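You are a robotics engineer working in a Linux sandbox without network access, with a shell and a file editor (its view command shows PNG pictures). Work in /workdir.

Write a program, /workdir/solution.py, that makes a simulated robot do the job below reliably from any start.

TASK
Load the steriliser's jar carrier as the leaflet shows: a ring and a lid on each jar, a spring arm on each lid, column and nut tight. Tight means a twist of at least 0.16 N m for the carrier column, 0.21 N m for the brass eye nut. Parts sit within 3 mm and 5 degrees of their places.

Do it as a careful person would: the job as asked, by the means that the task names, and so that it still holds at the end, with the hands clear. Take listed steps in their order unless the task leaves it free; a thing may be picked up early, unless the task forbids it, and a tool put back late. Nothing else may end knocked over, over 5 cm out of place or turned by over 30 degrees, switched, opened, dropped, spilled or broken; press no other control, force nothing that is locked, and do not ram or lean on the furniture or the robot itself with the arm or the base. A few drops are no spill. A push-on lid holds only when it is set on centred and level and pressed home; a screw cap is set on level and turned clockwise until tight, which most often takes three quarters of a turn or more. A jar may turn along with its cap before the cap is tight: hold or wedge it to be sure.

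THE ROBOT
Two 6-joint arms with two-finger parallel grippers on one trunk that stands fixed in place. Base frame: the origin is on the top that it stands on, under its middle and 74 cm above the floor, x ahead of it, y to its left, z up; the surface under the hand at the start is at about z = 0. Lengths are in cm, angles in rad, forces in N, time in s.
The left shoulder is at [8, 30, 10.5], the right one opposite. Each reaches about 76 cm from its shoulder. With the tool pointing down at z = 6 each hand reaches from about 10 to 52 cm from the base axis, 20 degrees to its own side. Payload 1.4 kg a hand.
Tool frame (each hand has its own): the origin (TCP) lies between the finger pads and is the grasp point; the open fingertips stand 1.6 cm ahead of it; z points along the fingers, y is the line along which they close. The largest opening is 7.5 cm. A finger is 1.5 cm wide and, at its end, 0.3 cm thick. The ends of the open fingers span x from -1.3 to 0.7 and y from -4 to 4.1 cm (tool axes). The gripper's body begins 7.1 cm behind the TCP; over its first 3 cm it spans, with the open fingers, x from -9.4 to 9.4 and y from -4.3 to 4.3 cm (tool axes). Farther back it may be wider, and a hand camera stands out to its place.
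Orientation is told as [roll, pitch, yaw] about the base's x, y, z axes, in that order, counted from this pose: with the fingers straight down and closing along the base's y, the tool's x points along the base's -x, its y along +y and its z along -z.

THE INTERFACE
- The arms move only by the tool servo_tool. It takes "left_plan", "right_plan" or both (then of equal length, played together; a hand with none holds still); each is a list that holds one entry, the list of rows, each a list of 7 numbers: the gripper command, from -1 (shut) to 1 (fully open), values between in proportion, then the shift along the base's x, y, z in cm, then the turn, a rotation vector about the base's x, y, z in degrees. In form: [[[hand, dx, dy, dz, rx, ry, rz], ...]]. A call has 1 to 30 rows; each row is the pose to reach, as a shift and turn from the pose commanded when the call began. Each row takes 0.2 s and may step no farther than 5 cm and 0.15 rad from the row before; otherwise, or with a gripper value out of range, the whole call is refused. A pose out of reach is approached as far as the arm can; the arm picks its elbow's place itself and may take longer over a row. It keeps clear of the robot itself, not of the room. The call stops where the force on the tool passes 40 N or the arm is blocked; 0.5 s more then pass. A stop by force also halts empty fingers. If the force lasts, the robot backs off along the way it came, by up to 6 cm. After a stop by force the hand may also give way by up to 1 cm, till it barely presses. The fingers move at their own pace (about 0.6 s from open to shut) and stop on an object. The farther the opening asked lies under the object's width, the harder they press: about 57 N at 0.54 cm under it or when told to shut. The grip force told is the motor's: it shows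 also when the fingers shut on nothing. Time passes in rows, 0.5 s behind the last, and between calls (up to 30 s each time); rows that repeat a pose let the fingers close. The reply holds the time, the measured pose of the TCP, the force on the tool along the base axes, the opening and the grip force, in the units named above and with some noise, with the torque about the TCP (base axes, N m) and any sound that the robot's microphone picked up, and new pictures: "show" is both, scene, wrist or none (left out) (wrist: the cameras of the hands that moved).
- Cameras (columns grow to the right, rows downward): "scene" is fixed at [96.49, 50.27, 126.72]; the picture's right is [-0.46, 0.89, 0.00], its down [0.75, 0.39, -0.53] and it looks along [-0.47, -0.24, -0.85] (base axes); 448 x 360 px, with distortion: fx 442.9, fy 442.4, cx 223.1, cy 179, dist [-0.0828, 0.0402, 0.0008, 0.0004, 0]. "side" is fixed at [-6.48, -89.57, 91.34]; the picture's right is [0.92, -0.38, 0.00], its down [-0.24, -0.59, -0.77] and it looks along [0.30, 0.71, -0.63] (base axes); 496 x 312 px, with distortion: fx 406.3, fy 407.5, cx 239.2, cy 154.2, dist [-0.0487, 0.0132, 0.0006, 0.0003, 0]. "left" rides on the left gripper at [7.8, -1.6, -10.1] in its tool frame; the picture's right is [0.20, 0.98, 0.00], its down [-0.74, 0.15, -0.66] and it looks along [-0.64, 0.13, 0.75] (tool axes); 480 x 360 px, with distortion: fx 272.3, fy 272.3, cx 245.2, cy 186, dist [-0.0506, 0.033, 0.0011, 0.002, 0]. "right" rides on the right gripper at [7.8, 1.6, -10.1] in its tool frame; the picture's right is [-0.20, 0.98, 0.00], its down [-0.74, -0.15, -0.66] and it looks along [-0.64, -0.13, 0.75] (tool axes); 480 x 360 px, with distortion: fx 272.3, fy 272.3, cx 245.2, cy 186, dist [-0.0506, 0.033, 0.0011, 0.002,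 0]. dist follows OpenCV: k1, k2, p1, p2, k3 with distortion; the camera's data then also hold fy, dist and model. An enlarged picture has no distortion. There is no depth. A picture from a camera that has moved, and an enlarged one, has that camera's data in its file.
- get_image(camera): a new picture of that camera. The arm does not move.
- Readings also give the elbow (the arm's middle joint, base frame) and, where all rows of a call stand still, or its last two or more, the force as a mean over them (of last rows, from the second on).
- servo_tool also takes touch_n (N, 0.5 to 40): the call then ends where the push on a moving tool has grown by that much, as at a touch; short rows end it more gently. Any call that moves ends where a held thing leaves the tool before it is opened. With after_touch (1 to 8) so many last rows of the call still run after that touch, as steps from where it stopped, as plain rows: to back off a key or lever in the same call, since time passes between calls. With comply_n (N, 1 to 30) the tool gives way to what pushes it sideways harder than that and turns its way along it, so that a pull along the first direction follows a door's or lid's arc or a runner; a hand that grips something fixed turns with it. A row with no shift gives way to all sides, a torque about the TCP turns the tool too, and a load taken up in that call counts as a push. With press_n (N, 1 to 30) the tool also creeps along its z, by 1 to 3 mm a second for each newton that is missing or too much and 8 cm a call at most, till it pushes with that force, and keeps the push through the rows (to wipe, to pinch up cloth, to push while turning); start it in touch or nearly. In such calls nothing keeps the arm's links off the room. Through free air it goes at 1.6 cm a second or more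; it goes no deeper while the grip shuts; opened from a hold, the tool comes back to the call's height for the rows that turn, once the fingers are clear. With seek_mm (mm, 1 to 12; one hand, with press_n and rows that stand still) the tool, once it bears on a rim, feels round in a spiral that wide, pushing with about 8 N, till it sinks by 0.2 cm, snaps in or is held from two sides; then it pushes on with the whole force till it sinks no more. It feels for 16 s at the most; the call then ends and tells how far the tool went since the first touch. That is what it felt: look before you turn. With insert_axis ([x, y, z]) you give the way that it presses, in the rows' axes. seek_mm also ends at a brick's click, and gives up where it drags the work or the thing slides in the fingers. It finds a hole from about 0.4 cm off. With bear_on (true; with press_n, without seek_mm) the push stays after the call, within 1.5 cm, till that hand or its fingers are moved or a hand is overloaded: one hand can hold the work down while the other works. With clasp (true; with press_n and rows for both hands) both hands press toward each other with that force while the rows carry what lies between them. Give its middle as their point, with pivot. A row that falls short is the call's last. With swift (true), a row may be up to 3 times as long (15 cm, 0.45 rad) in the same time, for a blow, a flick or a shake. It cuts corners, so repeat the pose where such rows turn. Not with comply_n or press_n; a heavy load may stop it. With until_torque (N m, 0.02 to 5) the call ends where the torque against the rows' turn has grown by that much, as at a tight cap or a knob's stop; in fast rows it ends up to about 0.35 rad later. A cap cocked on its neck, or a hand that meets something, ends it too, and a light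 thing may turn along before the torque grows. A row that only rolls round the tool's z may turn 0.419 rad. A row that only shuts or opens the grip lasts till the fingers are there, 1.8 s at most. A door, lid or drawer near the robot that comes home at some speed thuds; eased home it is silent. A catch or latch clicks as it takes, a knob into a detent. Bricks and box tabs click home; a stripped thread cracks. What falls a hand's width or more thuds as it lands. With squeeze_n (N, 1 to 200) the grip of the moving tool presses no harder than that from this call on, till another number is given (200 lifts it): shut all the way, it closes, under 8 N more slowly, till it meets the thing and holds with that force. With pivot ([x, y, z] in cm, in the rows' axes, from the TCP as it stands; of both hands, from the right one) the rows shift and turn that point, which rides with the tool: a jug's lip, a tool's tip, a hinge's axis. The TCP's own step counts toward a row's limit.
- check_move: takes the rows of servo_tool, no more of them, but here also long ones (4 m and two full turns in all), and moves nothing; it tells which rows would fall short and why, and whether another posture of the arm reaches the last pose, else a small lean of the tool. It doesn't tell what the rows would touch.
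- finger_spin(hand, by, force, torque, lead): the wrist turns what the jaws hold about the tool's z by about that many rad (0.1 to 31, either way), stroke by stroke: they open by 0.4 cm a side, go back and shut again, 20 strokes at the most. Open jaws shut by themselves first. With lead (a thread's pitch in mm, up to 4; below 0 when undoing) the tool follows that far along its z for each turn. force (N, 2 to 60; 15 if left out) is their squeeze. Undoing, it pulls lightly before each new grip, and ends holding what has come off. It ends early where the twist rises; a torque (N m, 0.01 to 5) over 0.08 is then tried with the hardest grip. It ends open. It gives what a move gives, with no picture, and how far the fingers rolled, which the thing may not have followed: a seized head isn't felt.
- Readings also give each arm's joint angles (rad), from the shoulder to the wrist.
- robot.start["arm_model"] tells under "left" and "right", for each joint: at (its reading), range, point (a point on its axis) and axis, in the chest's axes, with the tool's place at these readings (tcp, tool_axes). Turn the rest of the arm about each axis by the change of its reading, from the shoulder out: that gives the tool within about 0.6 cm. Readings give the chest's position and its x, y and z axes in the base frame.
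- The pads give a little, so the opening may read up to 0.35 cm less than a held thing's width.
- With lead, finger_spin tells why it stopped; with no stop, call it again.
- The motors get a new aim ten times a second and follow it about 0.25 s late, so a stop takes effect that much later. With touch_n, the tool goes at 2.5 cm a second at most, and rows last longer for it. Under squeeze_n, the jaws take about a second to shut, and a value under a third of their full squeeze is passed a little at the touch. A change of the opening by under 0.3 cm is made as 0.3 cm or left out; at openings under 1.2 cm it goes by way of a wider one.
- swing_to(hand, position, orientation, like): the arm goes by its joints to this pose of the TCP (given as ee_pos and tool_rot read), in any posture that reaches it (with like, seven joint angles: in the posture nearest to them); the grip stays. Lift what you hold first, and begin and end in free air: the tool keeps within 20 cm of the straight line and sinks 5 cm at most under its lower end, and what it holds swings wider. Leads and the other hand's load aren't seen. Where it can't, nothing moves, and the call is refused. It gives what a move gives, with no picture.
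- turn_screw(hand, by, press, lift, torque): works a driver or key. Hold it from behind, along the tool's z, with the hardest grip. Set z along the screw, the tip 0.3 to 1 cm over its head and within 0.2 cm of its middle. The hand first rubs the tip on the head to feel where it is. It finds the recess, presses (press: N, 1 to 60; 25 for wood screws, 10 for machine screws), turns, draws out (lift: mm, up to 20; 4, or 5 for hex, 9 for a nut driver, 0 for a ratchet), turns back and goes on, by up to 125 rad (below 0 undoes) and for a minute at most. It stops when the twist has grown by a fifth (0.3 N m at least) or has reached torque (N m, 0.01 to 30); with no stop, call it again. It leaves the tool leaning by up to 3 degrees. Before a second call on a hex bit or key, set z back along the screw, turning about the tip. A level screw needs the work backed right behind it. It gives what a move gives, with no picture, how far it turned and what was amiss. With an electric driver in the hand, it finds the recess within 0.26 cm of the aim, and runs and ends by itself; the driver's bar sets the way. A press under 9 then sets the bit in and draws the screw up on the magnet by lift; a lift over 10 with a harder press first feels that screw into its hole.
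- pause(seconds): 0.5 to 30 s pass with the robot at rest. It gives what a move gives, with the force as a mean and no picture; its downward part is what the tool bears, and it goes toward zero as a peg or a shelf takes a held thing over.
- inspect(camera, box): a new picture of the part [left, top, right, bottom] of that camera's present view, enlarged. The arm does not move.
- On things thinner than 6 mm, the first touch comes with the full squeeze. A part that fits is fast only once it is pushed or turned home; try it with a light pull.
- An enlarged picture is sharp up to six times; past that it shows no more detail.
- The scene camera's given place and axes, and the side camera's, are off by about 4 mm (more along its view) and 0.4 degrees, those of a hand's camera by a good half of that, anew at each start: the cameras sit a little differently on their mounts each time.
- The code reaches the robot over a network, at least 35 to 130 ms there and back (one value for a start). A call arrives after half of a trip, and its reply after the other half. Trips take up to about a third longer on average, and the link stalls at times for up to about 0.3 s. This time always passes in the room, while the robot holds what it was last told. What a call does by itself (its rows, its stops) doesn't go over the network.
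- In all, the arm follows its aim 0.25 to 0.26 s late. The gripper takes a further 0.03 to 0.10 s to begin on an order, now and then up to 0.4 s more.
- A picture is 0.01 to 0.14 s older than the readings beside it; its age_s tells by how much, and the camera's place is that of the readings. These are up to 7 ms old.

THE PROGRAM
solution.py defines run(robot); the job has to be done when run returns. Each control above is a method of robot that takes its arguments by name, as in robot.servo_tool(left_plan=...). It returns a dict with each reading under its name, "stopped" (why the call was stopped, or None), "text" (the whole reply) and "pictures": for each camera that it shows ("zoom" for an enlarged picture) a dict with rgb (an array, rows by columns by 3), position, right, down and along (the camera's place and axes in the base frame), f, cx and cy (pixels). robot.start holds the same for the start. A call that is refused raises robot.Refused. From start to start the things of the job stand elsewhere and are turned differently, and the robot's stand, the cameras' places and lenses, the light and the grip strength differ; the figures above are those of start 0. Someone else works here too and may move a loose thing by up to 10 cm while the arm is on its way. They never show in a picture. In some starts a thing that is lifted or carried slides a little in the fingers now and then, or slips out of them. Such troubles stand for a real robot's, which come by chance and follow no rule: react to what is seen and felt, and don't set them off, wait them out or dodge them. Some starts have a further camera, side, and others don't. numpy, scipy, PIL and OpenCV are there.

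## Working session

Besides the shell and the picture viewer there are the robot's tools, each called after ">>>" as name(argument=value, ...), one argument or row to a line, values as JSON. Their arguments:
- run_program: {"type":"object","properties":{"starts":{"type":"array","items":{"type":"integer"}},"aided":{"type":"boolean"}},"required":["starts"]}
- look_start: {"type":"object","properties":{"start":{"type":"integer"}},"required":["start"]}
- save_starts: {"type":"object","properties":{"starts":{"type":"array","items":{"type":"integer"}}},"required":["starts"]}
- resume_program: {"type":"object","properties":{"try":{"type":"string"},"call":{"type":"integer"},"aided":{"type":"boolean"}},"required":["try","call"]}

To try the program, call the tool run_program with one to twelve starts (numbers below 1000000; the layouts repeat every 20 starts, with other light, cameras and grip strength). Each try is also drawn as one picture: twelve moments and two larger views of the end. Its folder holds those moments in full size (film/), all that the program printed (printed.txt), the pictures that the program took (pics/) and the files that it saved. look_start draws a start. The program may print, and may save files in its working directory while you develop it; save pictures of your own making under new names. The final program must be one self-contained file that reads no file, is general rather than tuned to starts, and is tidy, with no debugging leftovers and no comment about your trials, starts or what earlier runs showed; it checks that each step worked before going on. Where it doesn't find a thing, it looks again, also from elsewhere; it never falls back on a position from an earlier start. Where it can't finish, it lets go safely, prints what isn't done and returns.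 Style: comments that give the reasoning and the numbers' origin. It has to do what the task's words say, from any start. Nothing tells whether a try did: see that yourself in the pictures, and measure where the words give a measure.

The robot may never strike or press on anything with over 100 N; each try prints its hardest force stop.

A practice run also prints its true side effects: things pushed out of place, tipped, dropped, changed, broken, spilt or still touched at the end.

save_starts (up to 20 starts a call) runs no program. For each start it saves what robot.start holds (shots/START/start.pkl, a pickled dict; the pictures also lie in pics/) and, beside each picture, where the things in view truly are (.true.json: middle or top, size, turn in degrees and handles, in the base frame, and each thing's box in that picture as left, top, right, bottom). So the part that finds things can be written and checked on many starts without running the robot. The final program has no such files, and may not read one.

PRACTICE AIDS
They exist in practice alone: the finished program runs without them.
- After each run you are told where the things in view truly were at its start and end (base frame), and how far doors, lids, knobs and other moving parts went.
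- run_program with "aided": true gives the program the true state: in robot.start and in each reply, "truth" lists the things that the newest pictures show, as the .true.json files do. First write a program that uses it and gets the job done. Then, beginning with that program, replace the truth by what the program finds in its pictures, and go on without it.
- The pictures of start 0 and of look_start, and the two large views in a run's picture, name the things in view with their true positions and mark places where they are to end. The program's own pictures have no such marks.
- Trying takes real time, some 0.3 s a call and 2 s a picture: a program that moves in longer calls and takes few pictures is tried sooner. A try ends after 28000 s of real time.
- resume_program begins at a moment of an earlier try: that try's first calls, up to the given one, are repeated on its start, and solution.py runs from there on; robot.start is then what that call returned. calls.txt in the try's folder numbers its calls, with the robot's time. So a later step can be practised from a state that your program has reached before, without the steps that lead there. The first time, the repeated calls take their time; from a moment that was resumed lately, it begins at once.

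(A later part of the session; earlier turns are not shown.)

```bash
cd /workdir; ls; wc -l src/*.py dev/*.py; cat src/a_geo.py src/b_arm.py
```

```text
bak
dev
pics
runs
shots
solution.py
src
start0
v
   172 src/a_geo.py
   332 src/b_arm.py
    94 src/c_plate.py
    36 src/d_calibrate.py
   333 src/e_parts.py
   128 src/f_fit.py
   130 src/g_room.py
   115 src/i_find.py
   243 src/j_scout.py
   368 src/k_job.py
    16 src/l_run.py
    17 dev/a10.py
    28 dev/a11.py
    15 dev/a2.py
    29 dev/a3.py
    16 dev/a4.py
    11 dev/a5.py
    15 dev/a6.py
    57 dev/a7.py
     6 dev/a8.py
    18 dev/a9.py
    13 dev/b1.py
     8 dev/b2.py
     4 dev/b3.py
    14 dev/b4.py
     8 dev/b5.py
    24 dev/b6.py
    27 dev/b7.py
    12 dev/b8.py
    15 dev/cam.py
    35 dev/dims.py
    27 dev/dims2.py
    46 dev/dots.py
    31 dev/e1.py
    21 dev/e10.py
     6 dev/e11.py
    17 dev/e12.py
    11 dev/e13.py
    11 dev/e14.py
    10 dev/e15.py
    12 dev/e16.py
     7 dev/e17.py
    11 dev/e18.py
    12 dev/e19.py
    30 dev/e2.py
     7 dev/e20.py
     7 dev/e21.py
     8 dev/e22.py
     3 dev/e23.py
    27 dev/e3.py
    23 dev/e4.py
    31 dev/e5.py
     3 dev/e6.py
    12 dev/e7.py
    21 dev/e8.py
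     9 dev/e9.py
    40 dev/fake.py
    59 dev/hook.py
     6 dev/jl.py
     6 dev/jlog.py
    30 dev/kin.py
    17 dev/lay.py
    41 dev/ld.py
    27 dev/m1.py
    29 dev/m2.py
    56 dev/m3.py
    36 dev/m4.py
    14 dev/mont.py
    22 dev/recal.py
    12 dev/st.py
     6 dev/sub.py
    75 dev/trace.py
     7 dev/vw.py
    54 dev/xlib.py
  3279 total
import itertools

import cv2
import numpy as np
from scipy.optimize import least_squares
from scipy.sparse.csgraph import dijkstra
from scipy.spatial import cKDTree
from scipy.spatial.transform import Rotation

X, Y, Z = np.eye(3)
DEG = np.pi / 180
DOWN = np.diag([-1.0, 1.0, -1.0])  # the tool's axes at roll = pitch = yaw = 0


class Failed(Exception):
    """A step could not be done; the text says which."""


class Lost(Failed):
    """A part is not where it was thought to be: it was moved, or it slipped from the fingers."""

    def __init__(self, part):
        super().__init__(f"the {part.name} is not where it was")
        self.part = part


# ---------------------------------------------------------------- geometry

def norm(v):
    return np.linalg.norm(v, axis=-1)


def unit(v):
    return v / np.maximum(norm(v), 1e-12)[..., None]


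def cross(a, b):
    return a[..., [1, 2, 0]] * b[..., [2, 0, 1]] - a[..., [2, 0, 1]] * b[..., [1, 2, 0]]


def flat(v):
    return v * [1, 1, 0]


def heading(angle):
    return np.array([np.cos(angle), np.sin(angle), 0.0])


def bearing(v):
    return np.arctan2(v[1], v[0])


def wrap(angle, period=2 * np.pi):
    return (angle + period / 2) % period - period / 2


def between(a, b):
    return np.arctan2(norm(cross(a, b)), a @ b)


def rot(vector):
    return cv2.Rodrigues(np.asarray(vector, float))[0]


def rotvec(matrix):
    return cv2.Rodrigues(np.ascontiguousarray(matrix[:3, :3]))[0].ravel()


def swing(a, b):
    """The shortest rotation that takes direction a to direction b."""
    return rot(unit(cross(a, b)) * between(a, b))


def frame(position=(0, 0, 0), rotation=np.eye(3)):
    pose = np.eye(4)
    pose[:3, :3], pose[:3, 3] = rotation, position
    return pose


def inverse(pose):
    return frame(-pose[:3, :3].T @ pose[:3, 3], pose[:3, :3].T)


def place(pose, points):
    return np.asarray(points, float) @ pose[:3, :3].T + pose[:3, 3]


def shifted(pose, shift):
    return frame(pose[:3, 3] + shift, pose[:3, :3])


def turned(pose, rotation, pivot):
    return frame(pivot - rotation @ pivot, rotation) @ pose


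def drawn_back(tools, back, up=0.0):
    """Tool poses moved back along their own z, and upward."""
    tools = np.array(tools)
    tools[..., :3, 3] += up * Z - back * tools[..., :3, 2]
    return tools


def along(pose, axis, position):
    """The pose with its z swung onto an axis by the shortest way, at a new position."""
    return frame(position, swing(pose[:3, 2], axis) @ pose[:3, :3])


def spins(count):
    return np.array([frame(rotation=rot(Z * 2 * np.pi * i / count)) for i in range(count)])


def nudged(pose, step):
    """The pose after a small shift and turn (6 numbers) in its own axes."""
    return pose @ frame(step[:3], rot(step[3:6]))


def blend(a, b, share):
    turn = rot(rotvec(b[:3, :3] @ a[:3, :3].T) * share)
    return frame(a[:3, 3] + (b[:3, 3] - a[:3, 3]) * share, turn @ a[:3, :3])


def circle(radius, height, count=48):
    angle = (np.arange(count) + 0.5) * 2 * np.pi / count
    return np.c_[radius * np.cos(angle), radius * np.sin(angle), np.full(count, height)]


class View:
    """A picture, freed of lens distortion, with the pose of its camera."""

    def __init__(self, picture):
        self.focal = np.array([picture["f"], picture.get("fy", picture["f"])])
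        self.centre = np.array([picture["cx"], picture["cy"]])
        self.rgb = np.ascontiguousarray(picture["rgb"])
        if "dist" in picture:
            lens = np.diag([*self.focal, 1.0])
            lens[:2, 2] = self.centre
            maps = cv2.initUndistortRectifyMap(lens, np.asarray(picture["dist"], float), None, lens,
                                               self.rgb.shape[1::-1], cv2.CV_32FC1)
            self.rgb = cv2.remap(self.rgb, *maps, cv2.INTER_CUBIC, borderMode=cv2.BORDER_REPLICATE)
        axes = np.c_[picture["right"], picture["down"], picture["along"]]
        self.pose = frame(picture["position"], Rotation.from_matrix(axes).as_matrix())
        self.size = np.array(self.rgb.shape[1::-1])
        self.free = np.ones(self.rgb.shape[:2], np.uint8)  # 0 where the hand hides the room
        self.slopes = {}

    def pixels(self, points, pose=None):
        local = place(inverse(self.pose if pose is None else pose), points)
        return local[..., :2] / np.maximum(local[..., 2:], 0.1) * self.focal + self.centre

    def rays(self, pixels, pose=None):
        local = (np.asarray(pixels, float) - self.centre) / self.focal
        local = np.concatenate([local, np.ones_like(local[..., :1])], -1)
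        return local @ (self.pose if pose is None else pose)[:3, :3].T

    def at_height(self, pixels, height, pose=None):
        rays, eye = self.rays(pixels, pose), (self.pose if pose is None else pose)[:3, 3]
        return eye + rays * ((height - eye[2]) / np.minimum(rays[..., 2:], -1e-3))

    def sample(self, image, pixels, mode=cv2.INTER_LINEAR):
        grid = np.asarray(pixels, np.float32)
        values = cv2.remap(image, grid.reshape(-1, grid.shape[-2], 2), None, mode)
        return values.reshape(grid.shape[:-1] + image.shape[2:])

    def sees(self, pixels):
        return self.sample(self.free, pixels, cv2.INTER_NEAREST) > 0

    def from_above(self, middle, half, step):
        """The level square round a point as seen from above: colours, what of it shows, points."""
        side = np.arange(-half, half + step / 2, step)
        points = np.stack(np.broadcast_arrays(middle[0] + side[None], middle[1] + side[:, None], middle[2]), -1)
        pixels = self.pixels(points)
        return self.sample(self.rgb, pixels), self.sees(pixels), points


# ---------------------------------------------------------------- the arms

OPENING = 7.5
JOINTS = [0, 1, 3, 4, 5, 6]  # the third of the seven readings belongs to no joint
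WRIST = np.array([-4.4, 0, -16.7])  # where the last two axes cross, in the tool's axes, by the arm's model
# How far (rad) a joint stays behind its aim through friction, measured by stepping each one.
FRICTION = np.array([11, 16, 17, 20, 21, 15]) / 1000
SCATTER = 0.0025  # by this much it changes from one move to the next
STIFFNESS = np.array([80, 80, 80, 10, 10, 10]) * 100  # N cm per rad, from the joints' lag against a push
# What the readings don't know of: the joints' zeros, how far the middle four sag for each cm of
# the hand's lever, a tilt of the foot, a shift of the wrist and one of the foot. The usual values
# and their spread come from calibrating on many pictures of the plate.
USUAL_ERRORS = np.r_[0, 0.01, [0] * 4, 0, 5e-5, 7e-4, 8e-4, 0, -0.01, [0] * 6]
ERROR_SPREAD = np.r_[0.02, 0.015, 0.02, [0.04] * 3, 5e-5, 1.5e-4, 3e-4, 3e-4, 0.012, 0.012, [0.08] * 3, 0.7, 0.7, 0.25]
# Corners of one finger in the tool's axes, y counted from its inner face, measured in pictures
# that one hand took of the other: a straight edge on the camera's side, a wide fin on the other.
FINGER = np.array([[0.7, -0.05, 1.6], [0.7, 0.4, 1.6], [-0.8, -0.05, 1.6], [-0.8, 0.4, 1.6], [0.7, 2.5, -5.2],
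                   [0.7, 2.5, -7.5], [0.7, 0.0, -7.5], [-9.5, -0.05, -5.7], [-9.5, 2.5, -7.5]])
# The hand behind the fingers as balls (x, y, z, radius) in the tool's axes: its body, the camera
# of either hand with its bracket, and the wrist's motors.
HAND = np.array([[x, y, -8.2, 1.6] for x in (-7.8, -4.4, -0.9) for y in (-2.8, 0, 2.8)]
                + [[7.8, -1.6, -10.3, 1.9], [7.8, 1.6, -10.3, 1.9], [3.5, 0, -11, 1.8]]
                + [[-4.4, 0, -12, 3.3], [-4.4, 0, -16.7, 3.8], [-8.4, 0, -16.7, 3.8]])
# One finger likewise, y counted from its inner face, in rows from the tip to the root of the fin.
FINGER_BALLS = np.array([[x, radius, z, radius] for z, fin, radius, count in
                         ((1.4, -0.5, 0.2, 2), (0.5, -1.2, 0.3, 3), (-0.6, -2.0, 0.4, 3), (-2.0, -3.0, 0.55, 4),
                          (-3.6, -4.3, 0.8, 4), (-5.2, -6.4, 1.05, 4), (-6.8, -8.4, 1.25, 4))
                         for x in np.linspace(fin, 0.7 - radius, count)])


def hand_balls(width):
    one = FINGER_BALLS + [0, min(width, OPENING) / 2, 0, 0]
    return np.r_[HAND, one, one * [1, -1, 1, 1]]


class Arm:
    """One arm: its kinematics, corrected by calibration, and moves that allow for joint friction."""

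    def __init__(self, robot, side):
        self.robot, self.side = robot, side
        model, chest = robot.start["arm_model"][side], np.array(robot.start["chest position"])
        self.zero = np.array(model["at"])[JOINTS]
        self.limits = np.array(model["range"])[JOINTS].T
        self.points = np.array(model["point"])[JOINTS] + chest
        self.axes = unit(np.array(model["axis"])[JOINTS])
        self.tool = frame(model["tcp"] + chest, Rotation.from_matrix(np.transpose(model["tool_axes"])).as_matrix())
        self.foot = flat(self.points[0])
        self.errors = USUAL_ERRORS
        self.mount = np.eye(4)  # where the camera truly sits, seen from where it is said to sit
        self.grey = np.zeros(3)  # the hues with which it shows the plate's bare steel
        self.grip = 1.0
        self.held, self.hold = None, None  # the part in the fingers, and its pose in the tool's axes
        self.q = self.zero
        self.read(robot.start)
        self.slack, self.way = FRICTION.copy(), np.zeros(6)  # each joint's friction, and how it last turned
        self.spread = np.tile(np.diag([0.0, 0.003 ** 2]), (6, 1, 1))
        self.forget_aim()
        self.lens = self.mounted(View(robot.start["pictures"][side]))
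        self.eye = self.lens.on_tool

    # -- kinematics

    def chain(self, q):
        """The tool's pose as the motors read it, with a point and the direction of each joint's axis."""
        rotation, origin, points, axes = np.eye(3), np.zeros(3), np.empty((6, 3)), np.empty((6, 3))
        for i in range(6):
            points[i], axes[i] = rotation @ self.points[i] + origin, rotation @ self.axes[i]
            rotation = rotation @ rot(self.axes[i] * (q[i] - self.zero[i]))
            origin = points[i] - rotation @ self.points[i]
        return frame(origin, rotation) @ self.tool, points, axes

    def true_chain(self, q, errors=None):
        errors = self.errors if errors is None else errors
        pose, points, axes = self.chain(q + errors[:6])
        sweeps = cross(axes, pose[:3, 3] - points)
        sag = np.r_[0, errors[6:10], 0] * cross(axes, points - place(pose, -10 * Z))[:, 2]
        tilt = np.r_[errors[10:12], 0]
        wrist = np.c_[axes[4], cross(axes[5], axes[4]), axes[5]]
        shift = sag @ sweeps + cross(tilt, pose[:3, 3] - self.foot) + wrist @ errors[12:15] + errors[15:]
        return frame(pose[:3, 3] + shift, rot(sag @ axes + tilt) @ pose[:3, :3]), points, axes

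    @property
    def pose(self):
        return self.true_chain(self.q)[0]

    @property
    def tip(self):
        return self.pose[:3, 3]

    @property
    def balls(self):
        """The hand with what it holds."""
        load = place(self.hold, self.held.hull) if self.held else np.empty((0, 3))
        return np.r_[hand_balls(self.width), np.c_[load, np.full(len(load), 0.2)]]

    def solve(self, goal, seed=None, chain=None, margin=0.035):
        """Joint angles for a pose, kept a friction band off the joints' ends; None if out of reach."""
        chain, q = chain or self.true_chain, self.q if seed is None else seed
        last = np.inf
        for step in range(40):
            pose, points, axes = chain(q)
            miss = np.r_[goal[:3, 3] - pose[:3, 3], 20 * rotvec(goal[:3, :3] @ pose[:3, :3].T)]
            if norm(miss) < 0.003 and (step or np.all(np.abs(q - self.limits.mean(0))
                                                      < np.ptp(self.limits, axis=0) / 2 - margin)):
                return q
            if step > 5 and norm(miss) > 0.98 * last:
                break
            last = norm(miss)
            jacobian = np.r_[cross(axes, pose[:3, 3] - points).T, 20 * axes.T]
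            change = np.linalg.solve(jacobian.T @ jacobian + 0.05 * np.eye(6), jacobian.T @ miss)
            q = np.clip(q + change / max(1, np.abs(change).max() / 0.6),
                        self.limits[0] + margin, self.limits[1] - margin)
        return None

    def postures(self, tools):
        """Joint angles for many poses at once, with the elbow up; in closed form, so good to a degree or two."""
        square = np.array([0, 0, 1, 1, 1, 0]) * np.pi / 2  # here every joint's axis lies along one of the base's
        pose, points, axes = self.chain(square)
        in_plane = lambda point: point[0] - self.foot[0] + 1j * point[2]
        shoulder, elbow, forearm, crossing = map(in_plane, (*points[1:4], place(pose, WRIST)))
        upper, lower = elbow - shoulder, forearm - elbow
        wrists = tools[:, :3, :3] @ WRIST + tools[:, :3, 3] - self.foot
        direction = bearing(wrists.T)
        turn = Rotation.from_rotvec(np.outer(-direction, Z)).as_matrix() @ tools[:, :3, :3] @ pose[:3, :3].T
        pitch = np.arctan2(turn[:, 0, 2], turn[:, 2, 2])
        span = norm(wrists[:, :2]) + 1j * wrists[:, 2] + (forearm - crossing) * np.exp(-1j * pitch) - shoulder
        cosine = (np.abs(span) ** 2 - abs(upper) ** 2 - abs(lower) ** 2) / (2 * abs(upper) * abs(lower))
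        bend = np.angle(lower / upper) + np.arccos(np.clip(cosine, -1, 1))
        lift = np.angle((upper + lower * np.exp(-1j * bend)) / span)
        turns = np.c_[direction, lift, bend, pitch - lift - bend,
                      -np.arcsin(np.clip(turn[:, 1, 2], -1, 1)), np.arctan2(turn[:, 1, 0], turn[:, 1, 1])]
        return square - self.errors[:6] + turns * np.sum(axes * [Z, Y, Y, Y, X, Z], 1).round()

    def leeway(self, tools):
        """For each pose, how far (rad) the joints stay from their ends; the elbow is to stay bent by 0.25."""
        q = self.postures(tools)
        return np.minimum(q - self.limits[0] - [0, 0, 0.25, 0, 0, 0], self.limits[1] - q).min(1)

    def posture(self, goal):
        return self.solve(goal, np.clip(self.postures(goal[None])[0], *self.limits))

    def leaning(self, position, lean=0.0, roll=0.0):
        """The tool at a position, leaning away from the shoulder and rolled about its own axis."""
        outward = rot(Z * bearing(position - self.foot))
        return frame(position, outward @ rot(-Y * lean) @ rot(Z * roll) @ DOWN)

    # -- readings

    def read(self, reply):
        reading = lambda name: np.array(reply[f"{self.side}_{name}"])
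        self.told = frame(reading("ee_pos"), Rotation.from_euler("xyz", reading("tool_rot")).as_matrix() @ DOWN)
        angles = reading("joint angles")[JOINTS]
        exact = self.solve(self.told, angles, self.chain, -0.1)  # the pose is told more finely than the angles
        self.q = angles if exact is None else exact
        self.width, self.force = float(reading("width")), reading("wrist_force")
        self.torque = reading("ft_torque")
        self.reply = reply
        return reply

    def forget_aim(self):
        """After a call that steers by itself, the aim is only known to lie near the joints."""
        self.aim = self.q.copy()
        self.spread[:, 0, :], self.spread[:, :, 0] = 0, 0
        self.spread[:, 0, 0] = FRICTION ** 2

    def learn_friction(self, before, last_aim, way):
        """Kalman update of the middle and the half width of each joint's friction band."""
        drift = 0.001 + 0.01 * min(np.abs(self.q - before).max(), 0.4)
        for j in range(6):
            miss = last_aim[j] - self.slack[j] * way[j] - self.q[j]
            # A miss beyond the friction's own scatter comes from a load, which shifts the whole band.
            self.spread[j] += np.diag([drift ** 2 + max(miss ** 2 - (2 * SCATTER) ** 2, 0), (0.4 * drift) ** 2])
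            moved = (self.q[j] - before[j]) * way[j] > 0.002
            if abs(way[j]) == 1 and (moved or miss * way[j] > 0):
                row = np.array([1.0, way[j]])
                gain = self.spread[j] @ row / (row @ self.spread[j] @ row + SCATTER ** 2)
                self.aim[j] -= gain[0] * miss
                self.slack[j] = np.clip(self.slack[j] + gain[1] * miss, 0.5 * FRICTION[j], 1.6 * FRICTION[j])
                self.spread[j] -= np.outer(gain, row @ self.spread[j])
        self.aim = np.clip(self.aim, self.q - self.slack, self.q + self.slack)

    # -- moves

    def send(self, aims, **options):
        """Command these joint aims, one a row, with rows put between where a step would be too long."""
        poses, last = [], self.aim
        for aim in aims:
            aim = np.clip(aim, self.limits[0] + 0.004, self.limits[1] - 0.004)
            a, b = self.chain(last)[0], self.chain(aim)[0]
            count = int(max(norm(b[:3, 3] - a[:3, 3]) / 4.5, norm(rotvec(b @ inverse(a))) / 0.135)) + 1
            poses += [last + (aim - last) * (i + 1) / count for i in range(count)]
            last = aim
        for batch in np.array_split(np.array(poses), (len(poses) + 29) // 30):
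            start = self.chain(self.aim)[0]
            rows = [[self.grip, *(pose[:3, 3] - start[:3, 3]), *rotvec(pose @ inverse(start)) / DEG]
                    for pose in (self.chain(aim)[0] for aim in batch)]
            self.read(self.robot.servo_tool(**{self.side + "_plan": [np.array(rows).tolist()]}, **options))
            self.aim = batch[-1].copy()
            if self.reply["stopped"]:
                self.forget_aim()
            if self.held and ("left the tool" in str(self.reply["stopped"]) or self.width < 0.7 * self.held.width):
                raise Lost(self.let_go())
            if self.reply["stopped"]:
                return False
        return True

    def bias(self, q, push=0.0):
        """How far the aims must lead the joints to bear the held part and to push it down (N) as well."""
        pose, points, axes = self.chain(q)
        middle = place(pose @ self.hold, Z * self.held.height / 2) if self.held else pose[:3, 3]
        return cross(axes, middle - points)[:, 2] * ((self.held.weight if self.held else 0) - push) / STIFFNESS

    def follow(self, path, free=True, push=(0, 0), **options):
        """Move through these joint angles, each aim leading its joint by the friction band.

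        The last row puts the aim back in the middle of the band, where the joint stays at rest.
        With free=False the tool may be held up by something, so the end says nothing about friction.
        push is the downward force at the start and the end of the way."""
        before, last, way, aims = self.q, self.q, np.zeros(6), []
        for q, force in zip(path, np.linspace(*push, len(path) + 1)[1:]):
            way = np.clip(way + (q - last) / 0.0007, -1, 1)
            bias = self.bias(q, force)
            aims.append(q + bias + self.slack * way)
            last = q
        self.way = np.where(way == 0, self.way, way)
        if not self.send(aims + [aims[-1]] * 2 + [last + bias], **options):
            return False
        if np.abs(self.q - last).max() > 0.12:  # the robot ended the call early
            self.forget_aim()
            return False
        if free:
            self.aim -= bias
            self.learn_friction(before, aims[-1] - bias, way)
            self.aim += bias
        return True

    def straight(self, goals, step=1.5, start=None, seed=None):
        """Joint angles along straight lines through the poses; None if a part is out of reach."""
        path, last = [self.q if seed is None else seed], self.pose if start is None else start
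        for goal in goals:
            length = max(norm(goal[:3, 3] - last[:3, 3]), 20 * norm(rotvec(goal @ inverse(last))))
            count = int(length / step) + 1
            for i in range(count):
                q = self.solve(blend(last, goal, (i + 1) / count), path[-1], margin=0.012)
                if q is None:
                    return None
                path.append(q)
            last = goal
        return path[1:]

    def line(self, *goals, step=1.5, **options):
        path = self.straight(goals, step)
        if path is None:
            raise Failed(f"the {self.side} arm cannot reach along its way")
        return self.follow(path, **options)

    def miss(self, goal, point, twist):
        """The error of a point that rides with the tool, and what each joint does to it.

        Height counts half, a radian of tilt as 4 cm and one about the vertical as `twist` cm."""
        weights = np.array([1, 1, 0.5, 4, 4, twist])
        pose, points, axes = self.true_chain(self.q)
        return (weights * np.r_[place(goal, point) - place(pose, point), rotvec(goal @ inverse(pose))],
                weights[:, None] * np.r_[cross(axes, place(pose, point) - points).T, axes.T])

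    def edge_to(self, goal, point=np.zeros(3), twist=1.0, **options):
        """One small move toward a pose. Each joint that moves adds its scatter, twice that if it
        turns back, so only those move that help."""
        miss, jacobian = self.miss(goal, point, twist)
        choices = []
        for used in itertools.product((0, 1), repeat=6):
            part = jacobian * used
            change = np.linalg.solve(part.T @ part + 0.3 * np.eye(6), part.T @ miss)
            scatter = SCATTER * np.where(change * self.way < 0, 2, 1)
            beyond = np.any(np.abs(self.q + change - self.limits.mean(0)) > np.ptp(self.limits, axis=0) / 2 - 0.01)
            choices.append((np.sum((part @ change - miss) ** 2) + np.sum((part * scatter) ** 2) + beyond, change))
        change = min(choices[1:], key=lambda choice: choice[0])[1]
        steps = int(np.abs(change).max() / 0.02) + 1
        return self.follow([self.q + change * (i + 1) / steps for i in range(steps)], **options)

    def settle(self, goal, point=np.zeros(3), twist=1.0, within=0.1, tries=4, **options):
        for _ in range(tries):
            if norm(self.miss(goal, point, twist)[0]) > within:
                self.edge_to(goal, point, twist, **options)

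    def let_go(self):
        """Count the held part as standing where the hand now has it."""
        part, self.held = self.held, None
        part.pose = self.pose @ self.hold
        return part

    def open_to(self, width, rows=1, **options):
        self.grip = float(np.clip(2 * width / OPENING - 1, -1, 1))
        self.send([self.aim] * rows, **options)

    # -- the hand's camera

    def camera(self, tool):
        return tool @ self.eye @ self.mount

    def look(self, points=None):
        """The hand camera's view, at its calibrated pose; enlarged round the points, if any are given."""
        if points is None:
            picture = self.robot.get_image(camera=self.side)["pictures"][self.side]
        else:
            pixels = self.lens.pixels(points, self.camera(self.pose))
            low, high = pixels.min(0), pixels.max(0)
            size = self.lens.size * np.clip(np.max((high - low) / self.lens.size), 1 / 6, 1)
            corner = np.clip((low + high - size) / 2, 0, self.lens.size - size)
            box = [int(round(v)) for v in (*corner, *(corner + size))]
            picture = self.robot.inspect(camera=self.side, box=box)["pictures"]["zoom"]
        return self.mounted(View(picture))

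    def mounted(self, view):
        """Put a view just taken at its calibrated pose, and mark what the hand hides in it."""
        view.q, view.on_tool, view.grey = self.q, inverse(self.told) @ view.pose, self.grey
        view.pose = self.pose @ view.on_tool @ self.mount
        body = np.array(list(itertools.product((0.7, -3), (-7, 7), (-6.5, -8.5))))
        fingers = [(FINGER + [0, self.width / 2, 0]) * [1, side, 1] for side in (1, -1)]
        for corners in (body, *fingers):
            outline = cv2.convexHull(view.pixels(place(self.pose, corners)).round().astype(np.int32))
            cv2.fillConvexPoly(view.free, outline, 0)
        return view

    def sharpness(self, tool, points):
        """The pixels per cm with which the open hand's camera would show level ground at these points."""
        camera = self.camera(tool)
        sight = camera[:3, 3] - points
        shown = self.lens.sees(self.lens.pixels(points, camera)) & (sight @ camera[:3, 2] < 0)
        return shown * self.lens.focal[0] / norm(sight) * np.sqrt(np.maximum(unit(sight)[:, 2], 0))
```

```bash
cd /workdir; cat src/e_parts.py src/f_fit.py
```

```text
# ---------------------------------------------------------------- the parts

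def edges(points, tangents, first, second, crease):
    """Samples of a shape's edges: point, tangent, the normals of the two faces, and whether it
    shows anywhere (a crease) or only on the outline."""
    columns = np.broadcast_arrays(*(np.asarray(a, float) for a in (points, tangents, first, second)))
    table = np.concatenate(columns, -1).reshape(-1, 12)
    return np.c_[table, np.full(len(table), crease)]


def rim(radius, height, first, second, crease=False, count=48):
    """A round edge between two faces, whose normals are given as (outward, upward)."""
    out = circle(1, 0, count)
    return edges(out * radius + Z * height, cross(Z, out),
                 out * first[0] + Z * first[1], out * second[0] + Z * second[1], crease)


def wall(radius, low, high, rows, sides=48, crease=False):
    """The upright edges of a prism; with many sides, the outline of a cylinder."""
    out = circle(1, 0, sides)
    heights = np.linspace(low, high, 2 * rows + 1)[1::2, None, None]
    half = rot(Z * np.pi / sides)
    return edges(out * radius + Z * heights, Z, out @ half, out @ half.T, crease)


def bar(start, end, first, second, count, crease=False):
    start, end = np.array(start, float), np.array(end, float)
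    return edges(np.linspace(start, end, 2 * count + 1)[1::2], unit(end - start), first, second, crease)


def moved(table, pose):
    vectors = table[:, :12].reshape(-1, 4, 3) @ pose[:3, :3].T
    vectors[:, 0] += pose[:3, 3]
    return np.c_[vectors.reshape(-1, 12), table[:, 12]]


def repeated(table, times):
    return np.concatenate([moved(table, frame(rotation=rot(Z * 2 * np.pi * i / times))) for i in range(times)])


OUT, IN, UP, UNDER = (1, 0), (-1, 0), (0, 1), (0, -1)


class Part:
    """A thing on the table. Its pose has the origin in the middle of its foot and z along its axis.

    The sizes were measured in enlarged pictures."""
    name, radius, height = "", 0.0, 0.0
    weight = 0.0  # N, from how far the wrist sags under it
    tint = (0, 0, 0)  # the mix of log red, green and blue that is higher inside the outline than round it
    outline = details = np.empty((0, 13))
    count, level = 1, 0.0  # how many there are, and how high over the table their colour shows best
    sure = 0.22  # its edges agree at least this well with a picture of it, and half as well with bare ground
    # How it is taken: across this width with this force, the fingertips reaching down to
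    # `tips` above its foot, and the pads' middle, `inset` behind the tips, on its axis.
    width = squeeze = tips = inset = 0.0
    spare = 2.2  # how much wider the fingers open
    offsets = (0.0,)  # how far the TCP lies beside its axis, along the line of closing
    waists = ()  # where along it it is taken if it lies on its side, the best first
    totter = 0.0  # from this tilt it rights itself when it is stood up: well under its tipping angle
    base = 0.0  # the radius of what it then stands on
    thread = tight = 0.0  # how far over its seat its thread takes hold, and the twist (N m) that is asked for
    twist = 0.7  # how much a radian about its axis counts, in cm

    def __init__(self, pose):
        self.pose = pose

    @property
    def solids(self):
        """Cylinders (radius, from, to) that contain it."""
        return [(self.radius, 0, self.height)]

    @property
    def middle(self):
        return place(self.pose, Z * self.height / 2)

    @property
    def bulk(self):
        """The middle of its main body."""
        return place(self.pose, Z * np.mean(self.solids[0][1:]))

    @property
    def axis(self):
        return self.pose[:3, 2]

    @property
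    def hull(self):
        return np.concatenate([circle(radius, height, 12) for radius, *ends in self.solids for height in ends])

    @property
    def surround(self):
        """Points that frame it with a margin of 1.2 cm."""
        offsets = place(self.pose, self.hull) - self.middle
        return self.middle + offsets + 1.2 * unit(offsets)

    def distance(self, points):
        local, gaps = place(inverse(self.pose), points), []
        for radius, low, high in self.solids:
            beyond = np.stack([norm(local[..., :2]) - radius, np.abs(local[..., 2] - (low + high) / 2) - (high - low) / 2], -1)
            gaps.append(norm(np.maximum(beyond, 0)) + np.minimum(beyond.max(-1), 0))
        return np.min(gaps, 0)

    @staticmethod
    def coloured(red, yellow, light):
        """Whether pixels have its colour, given as log(R / G), log(G / B) and log brightness, against the plate's grey.

        The limits lie halfway to the colours of the table (0.3, 0.35) and of the mats (-0.22, -0.15)."""
        raise NotImplementedError

    @classmethod
    def covers(cls, x, y):
        """Its shape from above."""
        return np.hypot(x, y) < cls.radius - 0.2

    @classmethod
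    def attitudes(cls):
        """How it may stand: level, or with one side on the edge of a mat; or it lies."""
        tilts = [(0, 1), (14, 6)] + [(90, 12)] * bool(cls.waists)
        return [rot(heading(2 * np.pi * i / count) * tilt * DEG) for tilt, count in tilts for i in range(count)]

    @property
    def lies(self):
        return self.axis[2] < 0.7

    @staticmethod
    def tool_at(height, azimuth, lean):
        """The tool leans about the line along which the fingers close, so that they still meet the part squarely."""
        return frame(Z * height, rot(Z * azimuth) @ rot(-Y * lean) @ DOWN)

    def grip(self, azimuth, lean, offset=0.0):
        # A fingertip is 1.4 cm wide, so its corner dips by 0.7 cm times the sine of the lean.
        height = self.tips + self.inset * np.cos(lean) + 0.7 * np.sin(lean)
        return self.tool_at(height, azimuth, lean) @ frame([0, offset, self.inset - 1.6])

    def grips(self):
        """The ways to take it: what speaks against each, and the tool's pose in the part's axes."""
        if not self.lies:
            return [(lean / 25 + (lean / 40) ** 2, self.grip(azimuth * DEG, lean * DEG, offset))
                    for lean in range(0, 51, 10) for azimuth in range(0, 360, 15) for offset in self.offsets]
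        # The tips reach 0.9 cm past a lying part's axis; less where a finger would meet the table or a mat's edge.
        down = bearing(-Z @ self.pose[:3, :3])
        return [(abs(roll) / 30 + rank / 2 + 6 * (0.9 - past) ** 2,
                 self.tool_at(waist, down + roll * DEG + np.pi * (lean < 0), lean * DEG) @ frame((past - 1.6) * Z))
                for rank, waist in enumerate(self.waists) for roll in (0, 12, -12, 24, -24) for past in (0.9, 0.6, 0.3)
                for size in (40, 45, 50, 55, 60, 75, 90, 105, 120, 135) for lean in (size, -size)]


class Plate(Part):
    name, radius, height = "carrier base", 10.0, 2.0
    cups = np.array([[4.55, 4.55, PLATE_TOP], [-4.55, 4.55, PLATE_TOP], [-4.55, -4.55, PLATE_TOP], [4.55, -4.55, PLATE_TOP]])
    details = np.r_[rim(10, PLATE_TOP, OUT, UP, True, 96),
                    repeated(moved(np.r_[rim(3.0, 2, OUT, UP), rim(2.8, 2, IN, UP)], frame(flat(cups[0]))), 4)]


class Jar(Part):
    name, radius, height, weight, tint = "jar", 2.7, 7.0, 1.2, (1, -1, 0)
    width, squeeze, tips, inset, waists = 5.4, 25, 3.3, 1.4, (4.6,)
    shoulder, neck = 6.0, 2.0
    solids = [(radius, 0, shoulder), (neck, shoulder, height)]
    outline = np.r_[rim(2.33, 0.5, OUT, UNDER), wall(2.33, 0.5, 4.8, 10), rim(2.33, 4.8, OUT, UP)]  # the filling
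    details = np.r_[rim(2.7, 0.15, OUT, UNDER), wall(2.7, 0, shoulder, 14), rim(2.7, shoulder, OUT, UP),
                    rim(neck, 7.0, OUT, UP), wall(neck, shoulder, 7.0, 3)]
    count, level = 4, 3.3

    @staticmethod
    def coloured(red, yellow, light):
        return red - yellow > 0.35


class Ring(Part):
    name, radius, height, tint = "ring", 2.8, 0.3, (1.0, 0, -0.7)
    width, squeeze, tips, inset, spare, sure = 0.7, 12, -0.15, 0.5, 1.3, 0.45
    hole = 2.1
    offsets = (2.42, -2.42)  # it is taken by its wall, so that it stays round and level
    outline = np.r_[rim(2.8, 0, OUT, UNDER), rim(2.8, 0.3, OUT, UP), rim(2.1, 0, IN, UNDER), rim(2.1, 0.3, IN, UP)]
    count, level = 4, 1.8

    @staticmethod
    def coloured(red, yellow, light):
        return (red > 0.44) & (yellow > 0.3) & (yellow - red < 0.2)

    @classmethod
    def covers(cls, x, y):
        return np.abs(np.hypot(x, y) - 2.45) < 0.35


class Holder(Part):
    """What a part lies ready on: two bars under a ring, a peg under the spring.

    The fingertips may brush it, so it counts a little lower than it is."""
    radius = 3.6

    def __init__(self, part):
        super().__init__(frame(flat(part.middle)))
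        self.height = min(part.pose[2, 3], part.level) - 0.3


class Lid(Part):
    name, radius, height, weight, tint = "lid", 2.7, 1.3, 0.3, (-1.5, 3, -1.5)
    width, squeeze, tips, inset = 5.4, 15, 0.2, 0.45
    outline = np.r_[rim(2.7, 0, OUT, UNDER), rim(2.7, 1.04, OUT, UP)]
    details = np.r_[rim(2.13, 0.8, OUT, UP, True), rim(2.3, 0, OUT, UNDER), rim(1.31, 1.22, OUT, UP, True, 24)]
    count, level = 4, 1.5

    @staticmethod
    def coloured(red, yellow, light):
        return (yellow - red > 0.16) & (red < 0.08)


class Spring(Part):
    name, radius, height, weight, tint = "spring", 7.45, 1.4, 0.5, (0, -0.4, -0.6)
    width, squeeze, tips, inset, twist = 2.8, 30, 0.45, 0.5, 6.0
    solids = [(radius, 0, 0.28), (1.4, 0, height)]
    outline = repeated(np.r_[bar((1.9, 0.56, 0.28), (5.4, 0.56, 0.28), Y, Z, 8),
                             bar((1.9, -0.56, 0.28), (5.4, -0.56, 0.28), -Y, Z, 8),
                             bar((1.9, 0.56, 0), (5.4, 0.56, 0), Y, -Z, 8),
                             bar((1.9, -0.56, 0), (5.4, -0.56, 0), -Y, -Z, 8),
                             moved(np.r_[rim(1.07, 0.28, OUT, UP, count=18), rim(1.07, 0, OUT, UNDER, count=18)],
                                   frame(6.4 * X))], 4)
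    details = np.r_[rim(1.4, 1.4, OUT, UP, True, 32), rim(0.44, 1.4, IN, UP, True, 16)]
    level = 1.3

    @staticmethod
    def coloured(red, yellow, light):
        return (np.hypot(red - 0.04, yellow) < 0.14) & (light < -0.4)

    @classmethod
    def covers(cls, x, y):
        return (np.minimum(np.abs(x), np.abs(y)) < 0.7) & (np.hypot(x, y) < cls.radius)

    @classmethod
    def attitudes(cls):
        return [rot(Z * angle * DEG) for angle in range(0, 90, 9)]


class Column(Part):
    name, radius, height, weight = "column", 1.45, 10.6, 2.0
    width, squeeze, tips, inset, spare, waists = 2.85, 35, 4.0, 1.4, 1.7, (5.2, 3.4, 1.4)
    thread, tight = 0.3, 0.16
    body = 6.6
    solids = [(radius, 0, body), (0.3, body, height)]
    details = np.r_[wall(1.443, 0, body, 14, 6, True),
                    repeated(bar((1.25, -0.72, 0), (1.25, 0.72, 0), X, -Z, 5, True), 6),
                    repeated(bar((1.25, -0.72, body), (1.25, 0.72, body), X, Z, 5, True), 6),
                    wall(0.3, body + 0.8, 10.5, 10), rim(0.3, 10.6, OUT, UP, count=12)]
    level = 1.9

    @staticmethod
    def coloured(red, yellow, light):
        return (np.hypot(red - 0.02, yellow - 0.02) < 0.12) & (light > -0.7)

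    @classmethod
    def covers(cls, x, y):
        return (np.abs(x) < cls.body / 2) & (np.abs(y) < 1.25)

    @classmethod
    def attitudes(cls):
        return [rot(Z * angle * DEG) @ rot(Y * np.pi / 2) @ rot(Z * spin * DEG)
                for angle in range(0, 360, 15) for spin in (0, 30)] + [np.eye(3), rot(Z * 30 * DEG)]


class Stud(Part):
    """The top of the column's stud, which still shows when the carrier is loaded."""
    name, radius, height, sure = "column's stud", 0.3, 1.4, 0.1
    details = np.r_[wall(radius, 0, height, 10), rim(radius, height, OUT, UP, count=16)]


class Nut(Part):
    name, radius, height, weight, tint = "eye nut", 1.45, 4.4, 0.8, (0, 1, -1)
    width, squeeze, tips, inset, spare, waists = 2.8, 30, 0.35, 0.8, 1.7, (1.25,)
    base, totter, thread, tight = 0.98, 12 * DEG, 0.3, 0.21
    eye = 3.18
    outline = np.r_[rim(0.98, 0, OUT, UNDER, count=24), rim(1.4, 0.47, OUT, UNDER, count=32), wall(1.4, 0.47, 1.68, 5),
                    rim(1.4, 1.68, OUT, (0.6, 0.8), count=32),
                    moved(np.concatenate([rim(1.02 + 0.2 * np.cos(a), 0.2 * np.sin(a), heading(a - np.pi / 16),
                                              heading(a + np.pi / 16), count=32) for a in np.arange(16) * np.pi / 8]),
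                          frame(eye * Z, rot(X * np.pi / 2)))]
    level = 1.8

    @staticmethod
    def coloured(red, yellow, light):
        return (yellow > 0.55) & (yellow - red > 0.2)

    @classmethod
    def attitudes(cls):
        return ([rot(Z * angle * DEG) @ rot(Y * np.pi / 2) @ rot(Z * spin * DEG)
                 for angle in range(0, 360, 20) for spin in (0, 45, 90, 135)]
                + [rot(Z * angle * DEG) for angle in range(0, 180, 30)])


class Seat:
    """A part's place on the plate: where its foot belongs, and how much higher it rests if it misses."""

    def __init__(self, plate, kind, spot, rim_height, under=None):
        self.plate, self.kind, self.spot, self.rim, self.under = plate, kind, np.array(spot), rim_height, under
        self.part = None

    @property
    def pose(self):
        """Level, with x toward a cup, and centred on the neck or stud that it goes on."""
        pose = self.plate.pose @ frame(self.spot, rot(Z * np.pi / 4))
        middle = pose[:3, 3] if self.under is None else place(self.under.pose, 0.8 * self.under.height * Z)
        return along(pose, Z, flat(middle) + Z * pose[2, 3])

    def home(self, pose):
        """The seated pose that is nearest to a part's."""
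        return same_way(self.pose, pose) if self.kind is Spring else along(pose, Z, self.pose[:3, 3])

    def holds(self, part):
        """Whether a part is within the task's 3 mm and 5 degrees; pictures tell its height less well."""
        home = self.home(part.pose)
        off = part.middle - place(home, Z * (part.height / 2 + part.thread))
        return norm(flat(off)) < 0.3 and abs(off[2]) < 0.45 and norm(rotvec(part.pose @ inverse(home))) < 5 * DEG

    def poses(self, grip):
        """The poses in which a part that is held with this grip may be put on."""
        if self.kind is Ring:
            return np.array([self.hooked(grip, direction * DEG) for direction in range(0, 360, 15)])
        return self.pose @ spins(4 if self.kind is Spring else 24)

    def hooked(self, grip, direction, gap=0.3, above=0.2):
        """A ring's pose with its free side dipped round the jar's neck, `gap` off it.

        The inner finger does not fit between ring and neck and has to stay `above` the mouth.
        At 15 degrees the free side then hangs just over the shoulder."""
        pinch = unit(flat(place(grip, 1.1 * Z)))
        ring = frame(rotation=rot(Z * direction) @ rot(-Y * 15 * DEG) @ rot(-Z * bearing(pinch)))
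        free_side = flat(place(ring, -Ring.hole * pinch + Z * Ring.height / 2))
        lowest = place(ring @ grip, list(itertools.product((-0.7, 0.7), (-0.7, 0.7), [1.6])))[:, 2].min()
        return shifted(ring, self.pose[:3, 3] - heading(direction) * (Jar.neck + gap) - free_side
                       + Z * (self.rim + above - lowest))


# ---------------------------------------------------------------- fitting a part's edges to pictures

def showing(table, pose, view):
    """The samples of a shape that show in a view, their pixels, and the outward normals there."""
    table = moved(table, pose)
    sight = view.pose[:3, 3] - table[:, :3]
    first, second = np.sum(table[:, 6:9] * sight, 1) > 0, np.sum(table[:, 9:12] * sight, 1) > 0
    index = np.nonzero((first != second) | (first & second & (table[:, 12] > 0)))[0]
    table, sight = table[index], sight[index]
    pixels = view.pixels(table[:, :3])
    across = cross(table[:, 3:6], sight)
    across *= np.where(np.sum(across * (table[:, 6:9] + table[:, 9:12]), 1) < 0, -1, 1)[:, None]
    normals = unit((across @ view.pose[:3, :3])[:, :2])
    free = view.sees(pixels) if len(index) else []
    return index[free], table[free, :3], pixels[free], normals[free]


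def contrast(view, pixels, normals, blur, tint, tinted):
    """How well the picture has an edge across these places, from 0 to 1; 0.5 for a step of 12 %.

    The tinted ones must have more of the tint inside; for the others any change of colour counts."""
    if blur not in view.slopes:
        level = cv2.GaussianBlur(np.log(view.rgb.astype(np.float32) + 20), (0, 0), blur)
        view.slopes[blur] = [cv2.Sobel(level, cv2.CV_32F, *way, scale=blur / 3.2) for way in ((1, 0), (0, 1))]
    right, down = (view.sample(slope, pixels) for slope in view.slopes[blur])
    across = right * normals[..., :1] + down * normals[..., 1:]
    along = down * normals[..., :1] - right * normals[..., 1:]
    # Shadows and gloss change the brightness but hardly the hue, which therefore counts double.
    change = lambda slope: norm(2 * slope - 1.4 * slope.mean(-1, keepdims=True))
    step = np.where(tinted, -across @ tint - 0.7 * np.abs(along @ tint), change(across) - 0.7 * change(along))
    step = np.maximum(step, 0) * view.sees(pixels)
    return step / (step + 0.12)


def fit_edges(kind, pose, views, doubt, reaches=(0.6, 0.4, 0.25, 0.15, 0.1, 0.06), anchor=None):
    """Pull a part's pose onto the edges in the views; gives the pose and how well they agree (0 to 1).

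    doubt tells how far (cm, rad; the part's own axes, about its middle) it may be from the anchor pose."""
    middle = frame(Z * kind.height / 2)
    anchor = pose if anchor is None else anchor
    for reach in reaches:
        rows, misses, weights, agreement = [], [], [], []
        centred = pose @ middle
        # Details lie close to each other and would be mistaken from afar.
        table = kind.outline if reach > 0.2 and len(kind.outline) else np.r_[kind.outline, kind.details]
        for view in views:
            index, points, pixels, normals = showing(table, pose, view)
            if len(points) < 8:
                continue
            scale = view.focal[0] / norm(centred[:3, 3] - view.pose[:3, 3])  # pixels per cm
            span = max(reach * scale, 2.5)
            offsets = np.linspace(-span, span, 21)
            places = pixels[:, None] + offsets[:, None] * normals[:, None]
            strength = contrast(view, places, normals[:, None], 1.2 if span < 12 else 2.0,
                                kind.tint, index[:, None] < len(kind.outline))
            peak = np.zeros_like(strength, bool)
            peak[:, 1:-1] = (strength[:, 1:-1] >= strength[:, :-2]) & (strength[:, 1:-1] > strength[:, 2:])
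            rated = strength * peak * np.exp(-(offsets / span) ** 2)
            at = np.clip(rated.argmax(1), 1, 19)
            before, top, after = (strength[np.arange(len(at)), at + i] for i in (-1, 0, 1))
            found = offsets[at] + np.clip((after - before) / np.maximum(4 * top - 2 * before - 2 * after, 1e-6),
                                          -0.5, 0.5) * span / 10
            base = view.pixels(points)
            steps = [centred @ nudged(np.eye(4), step) @ inverse(centred) for step in 1e-4 * np.eye(6)]
            rows.append(np.stack([np.sum((view.pixels(place(step, points)) - base) * normals, 1)
                                  for step in steps], 1) / 1e-4 / scale)
            misses.append(found / scale)
            weights.append((top * (rated.max(1) > 0)) ** 2)
            agreement.append(strength[:, 10])
        if not rows:
            return pose, 0.0
        rows, misses, weights = np.concatenate(rows), np.concatenate(misses), np.concatenate(weights)
        back = inverse(centred) @ anchor @ middle
        back, firmness = np.r_[back[:3, 3], rotvec(back)], 1 / np.square(doubt)
        step, noise = np.zeros(6), 0.02 + 0.4 * reach
        for tolerance in (reach, 0.6 * reach, 0.35 * reach, 0.25 * reach):
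            trust = weights / (1 + ((misses - rows @ step) / tolerance) ** 2) ** 2 / noise ** 2
            step = np.linalg.solve((rows.T * trust) @ rows + np.diag(firmness),
                                   (rows.T * trust) @ misses + firmness * back)
        pose = nudged(centred, step) @ inverse(middle)
    return pose, float(np.mean(np.concatenate(agreement)))


def agreement(kind, pose, views, blur=1.2):
    """How well a part's edges, at this pose as it is, agree with the views (0 to 1)."""
    table, strengths = np.r_[kind.outline, kind.details], []
    for view in views:
        index, _, pixels, normals = showing(table, pose, view)
        if len(index) >= 8:
            strengths.append(contrast(view, pixels[:, None], normals[:, None], blur, kind.tint,
                                      index[:, None] < len(kind.outline)).ravel())
    return float(np.concatenate(strengths).mean()) if strengths else 0.0


def follow_plate(view, guess, reach):
    """The plate's pose from a calibrated view, if it lies within this reach of a guess, however much is on it.

    The holes give it but for whole steps of their grid; the rims of plate and cups settle these."""
    pixels = find_holes(view, guess[:3, 3], Plate.radius + reach)
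    if len(pixels) < 10:
        return None
    spots = place(inverse(guess), view.at_height(pixels, guess[2, 3] + PLATE_TOP))[:, :2] @ [1, 1j] / PITCH
    angles = np.arange(-45, 45, 0.25) * DEG
    cells = np.exp(-1j * angles)[:, None] * spots
    cells = np.stack([cells.real, cells.imag], -1)
    phases = np.exp(2j * np.pi * cells).sum(1)
    best = np.argmax(np.abs(phases).sum(1) - 3 * np.abs(angles))
    shift = np.angle(phases[best]) / (2 * np.pi)
    cells = cells[best] - shift
    on_grid = norm(cells - cells.round()) < 0.2
    if on_grid.sum() < 10:
        return None
    pixels, cells, found = pixels[on_grid], cells[on_grid].round(), []
    steps = int(reach / PITCH) + 1
    for middle in itertools.product(range(-steps, steps + 1), repeat=2):
        inside = np.abs(norm(cells - middle) * PITCH - 5.5) < 3.5
        if inside.sum() >= max(10, 0.75 * len(cells)):
            pose = guess @ frame(rotation=rot(Z * angles[best])) @ frame([*(shift + middle) * PITCH, 0])
            found.append((agreement(Plate, pose, [view], 2.0), pose, middle, inside))
    if not found:
        return None
    _, pose, middle, inside = max(found, key=lambda each: each[0])
    holes = np.c_[(cells - middle) * PITCH, np.full(len(cells), PLATE_TOP)]
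    camera, misfit = fit_camera(view, holes[inside], pixels[inside], inverse(pose) @ view.pose, (0.3, 0.005))
    pose = view.pose @ inverse(camera)
    return pose if misfit < 1.5 and agreement(Plate, pose, [view]) > Plate.sure else None
```

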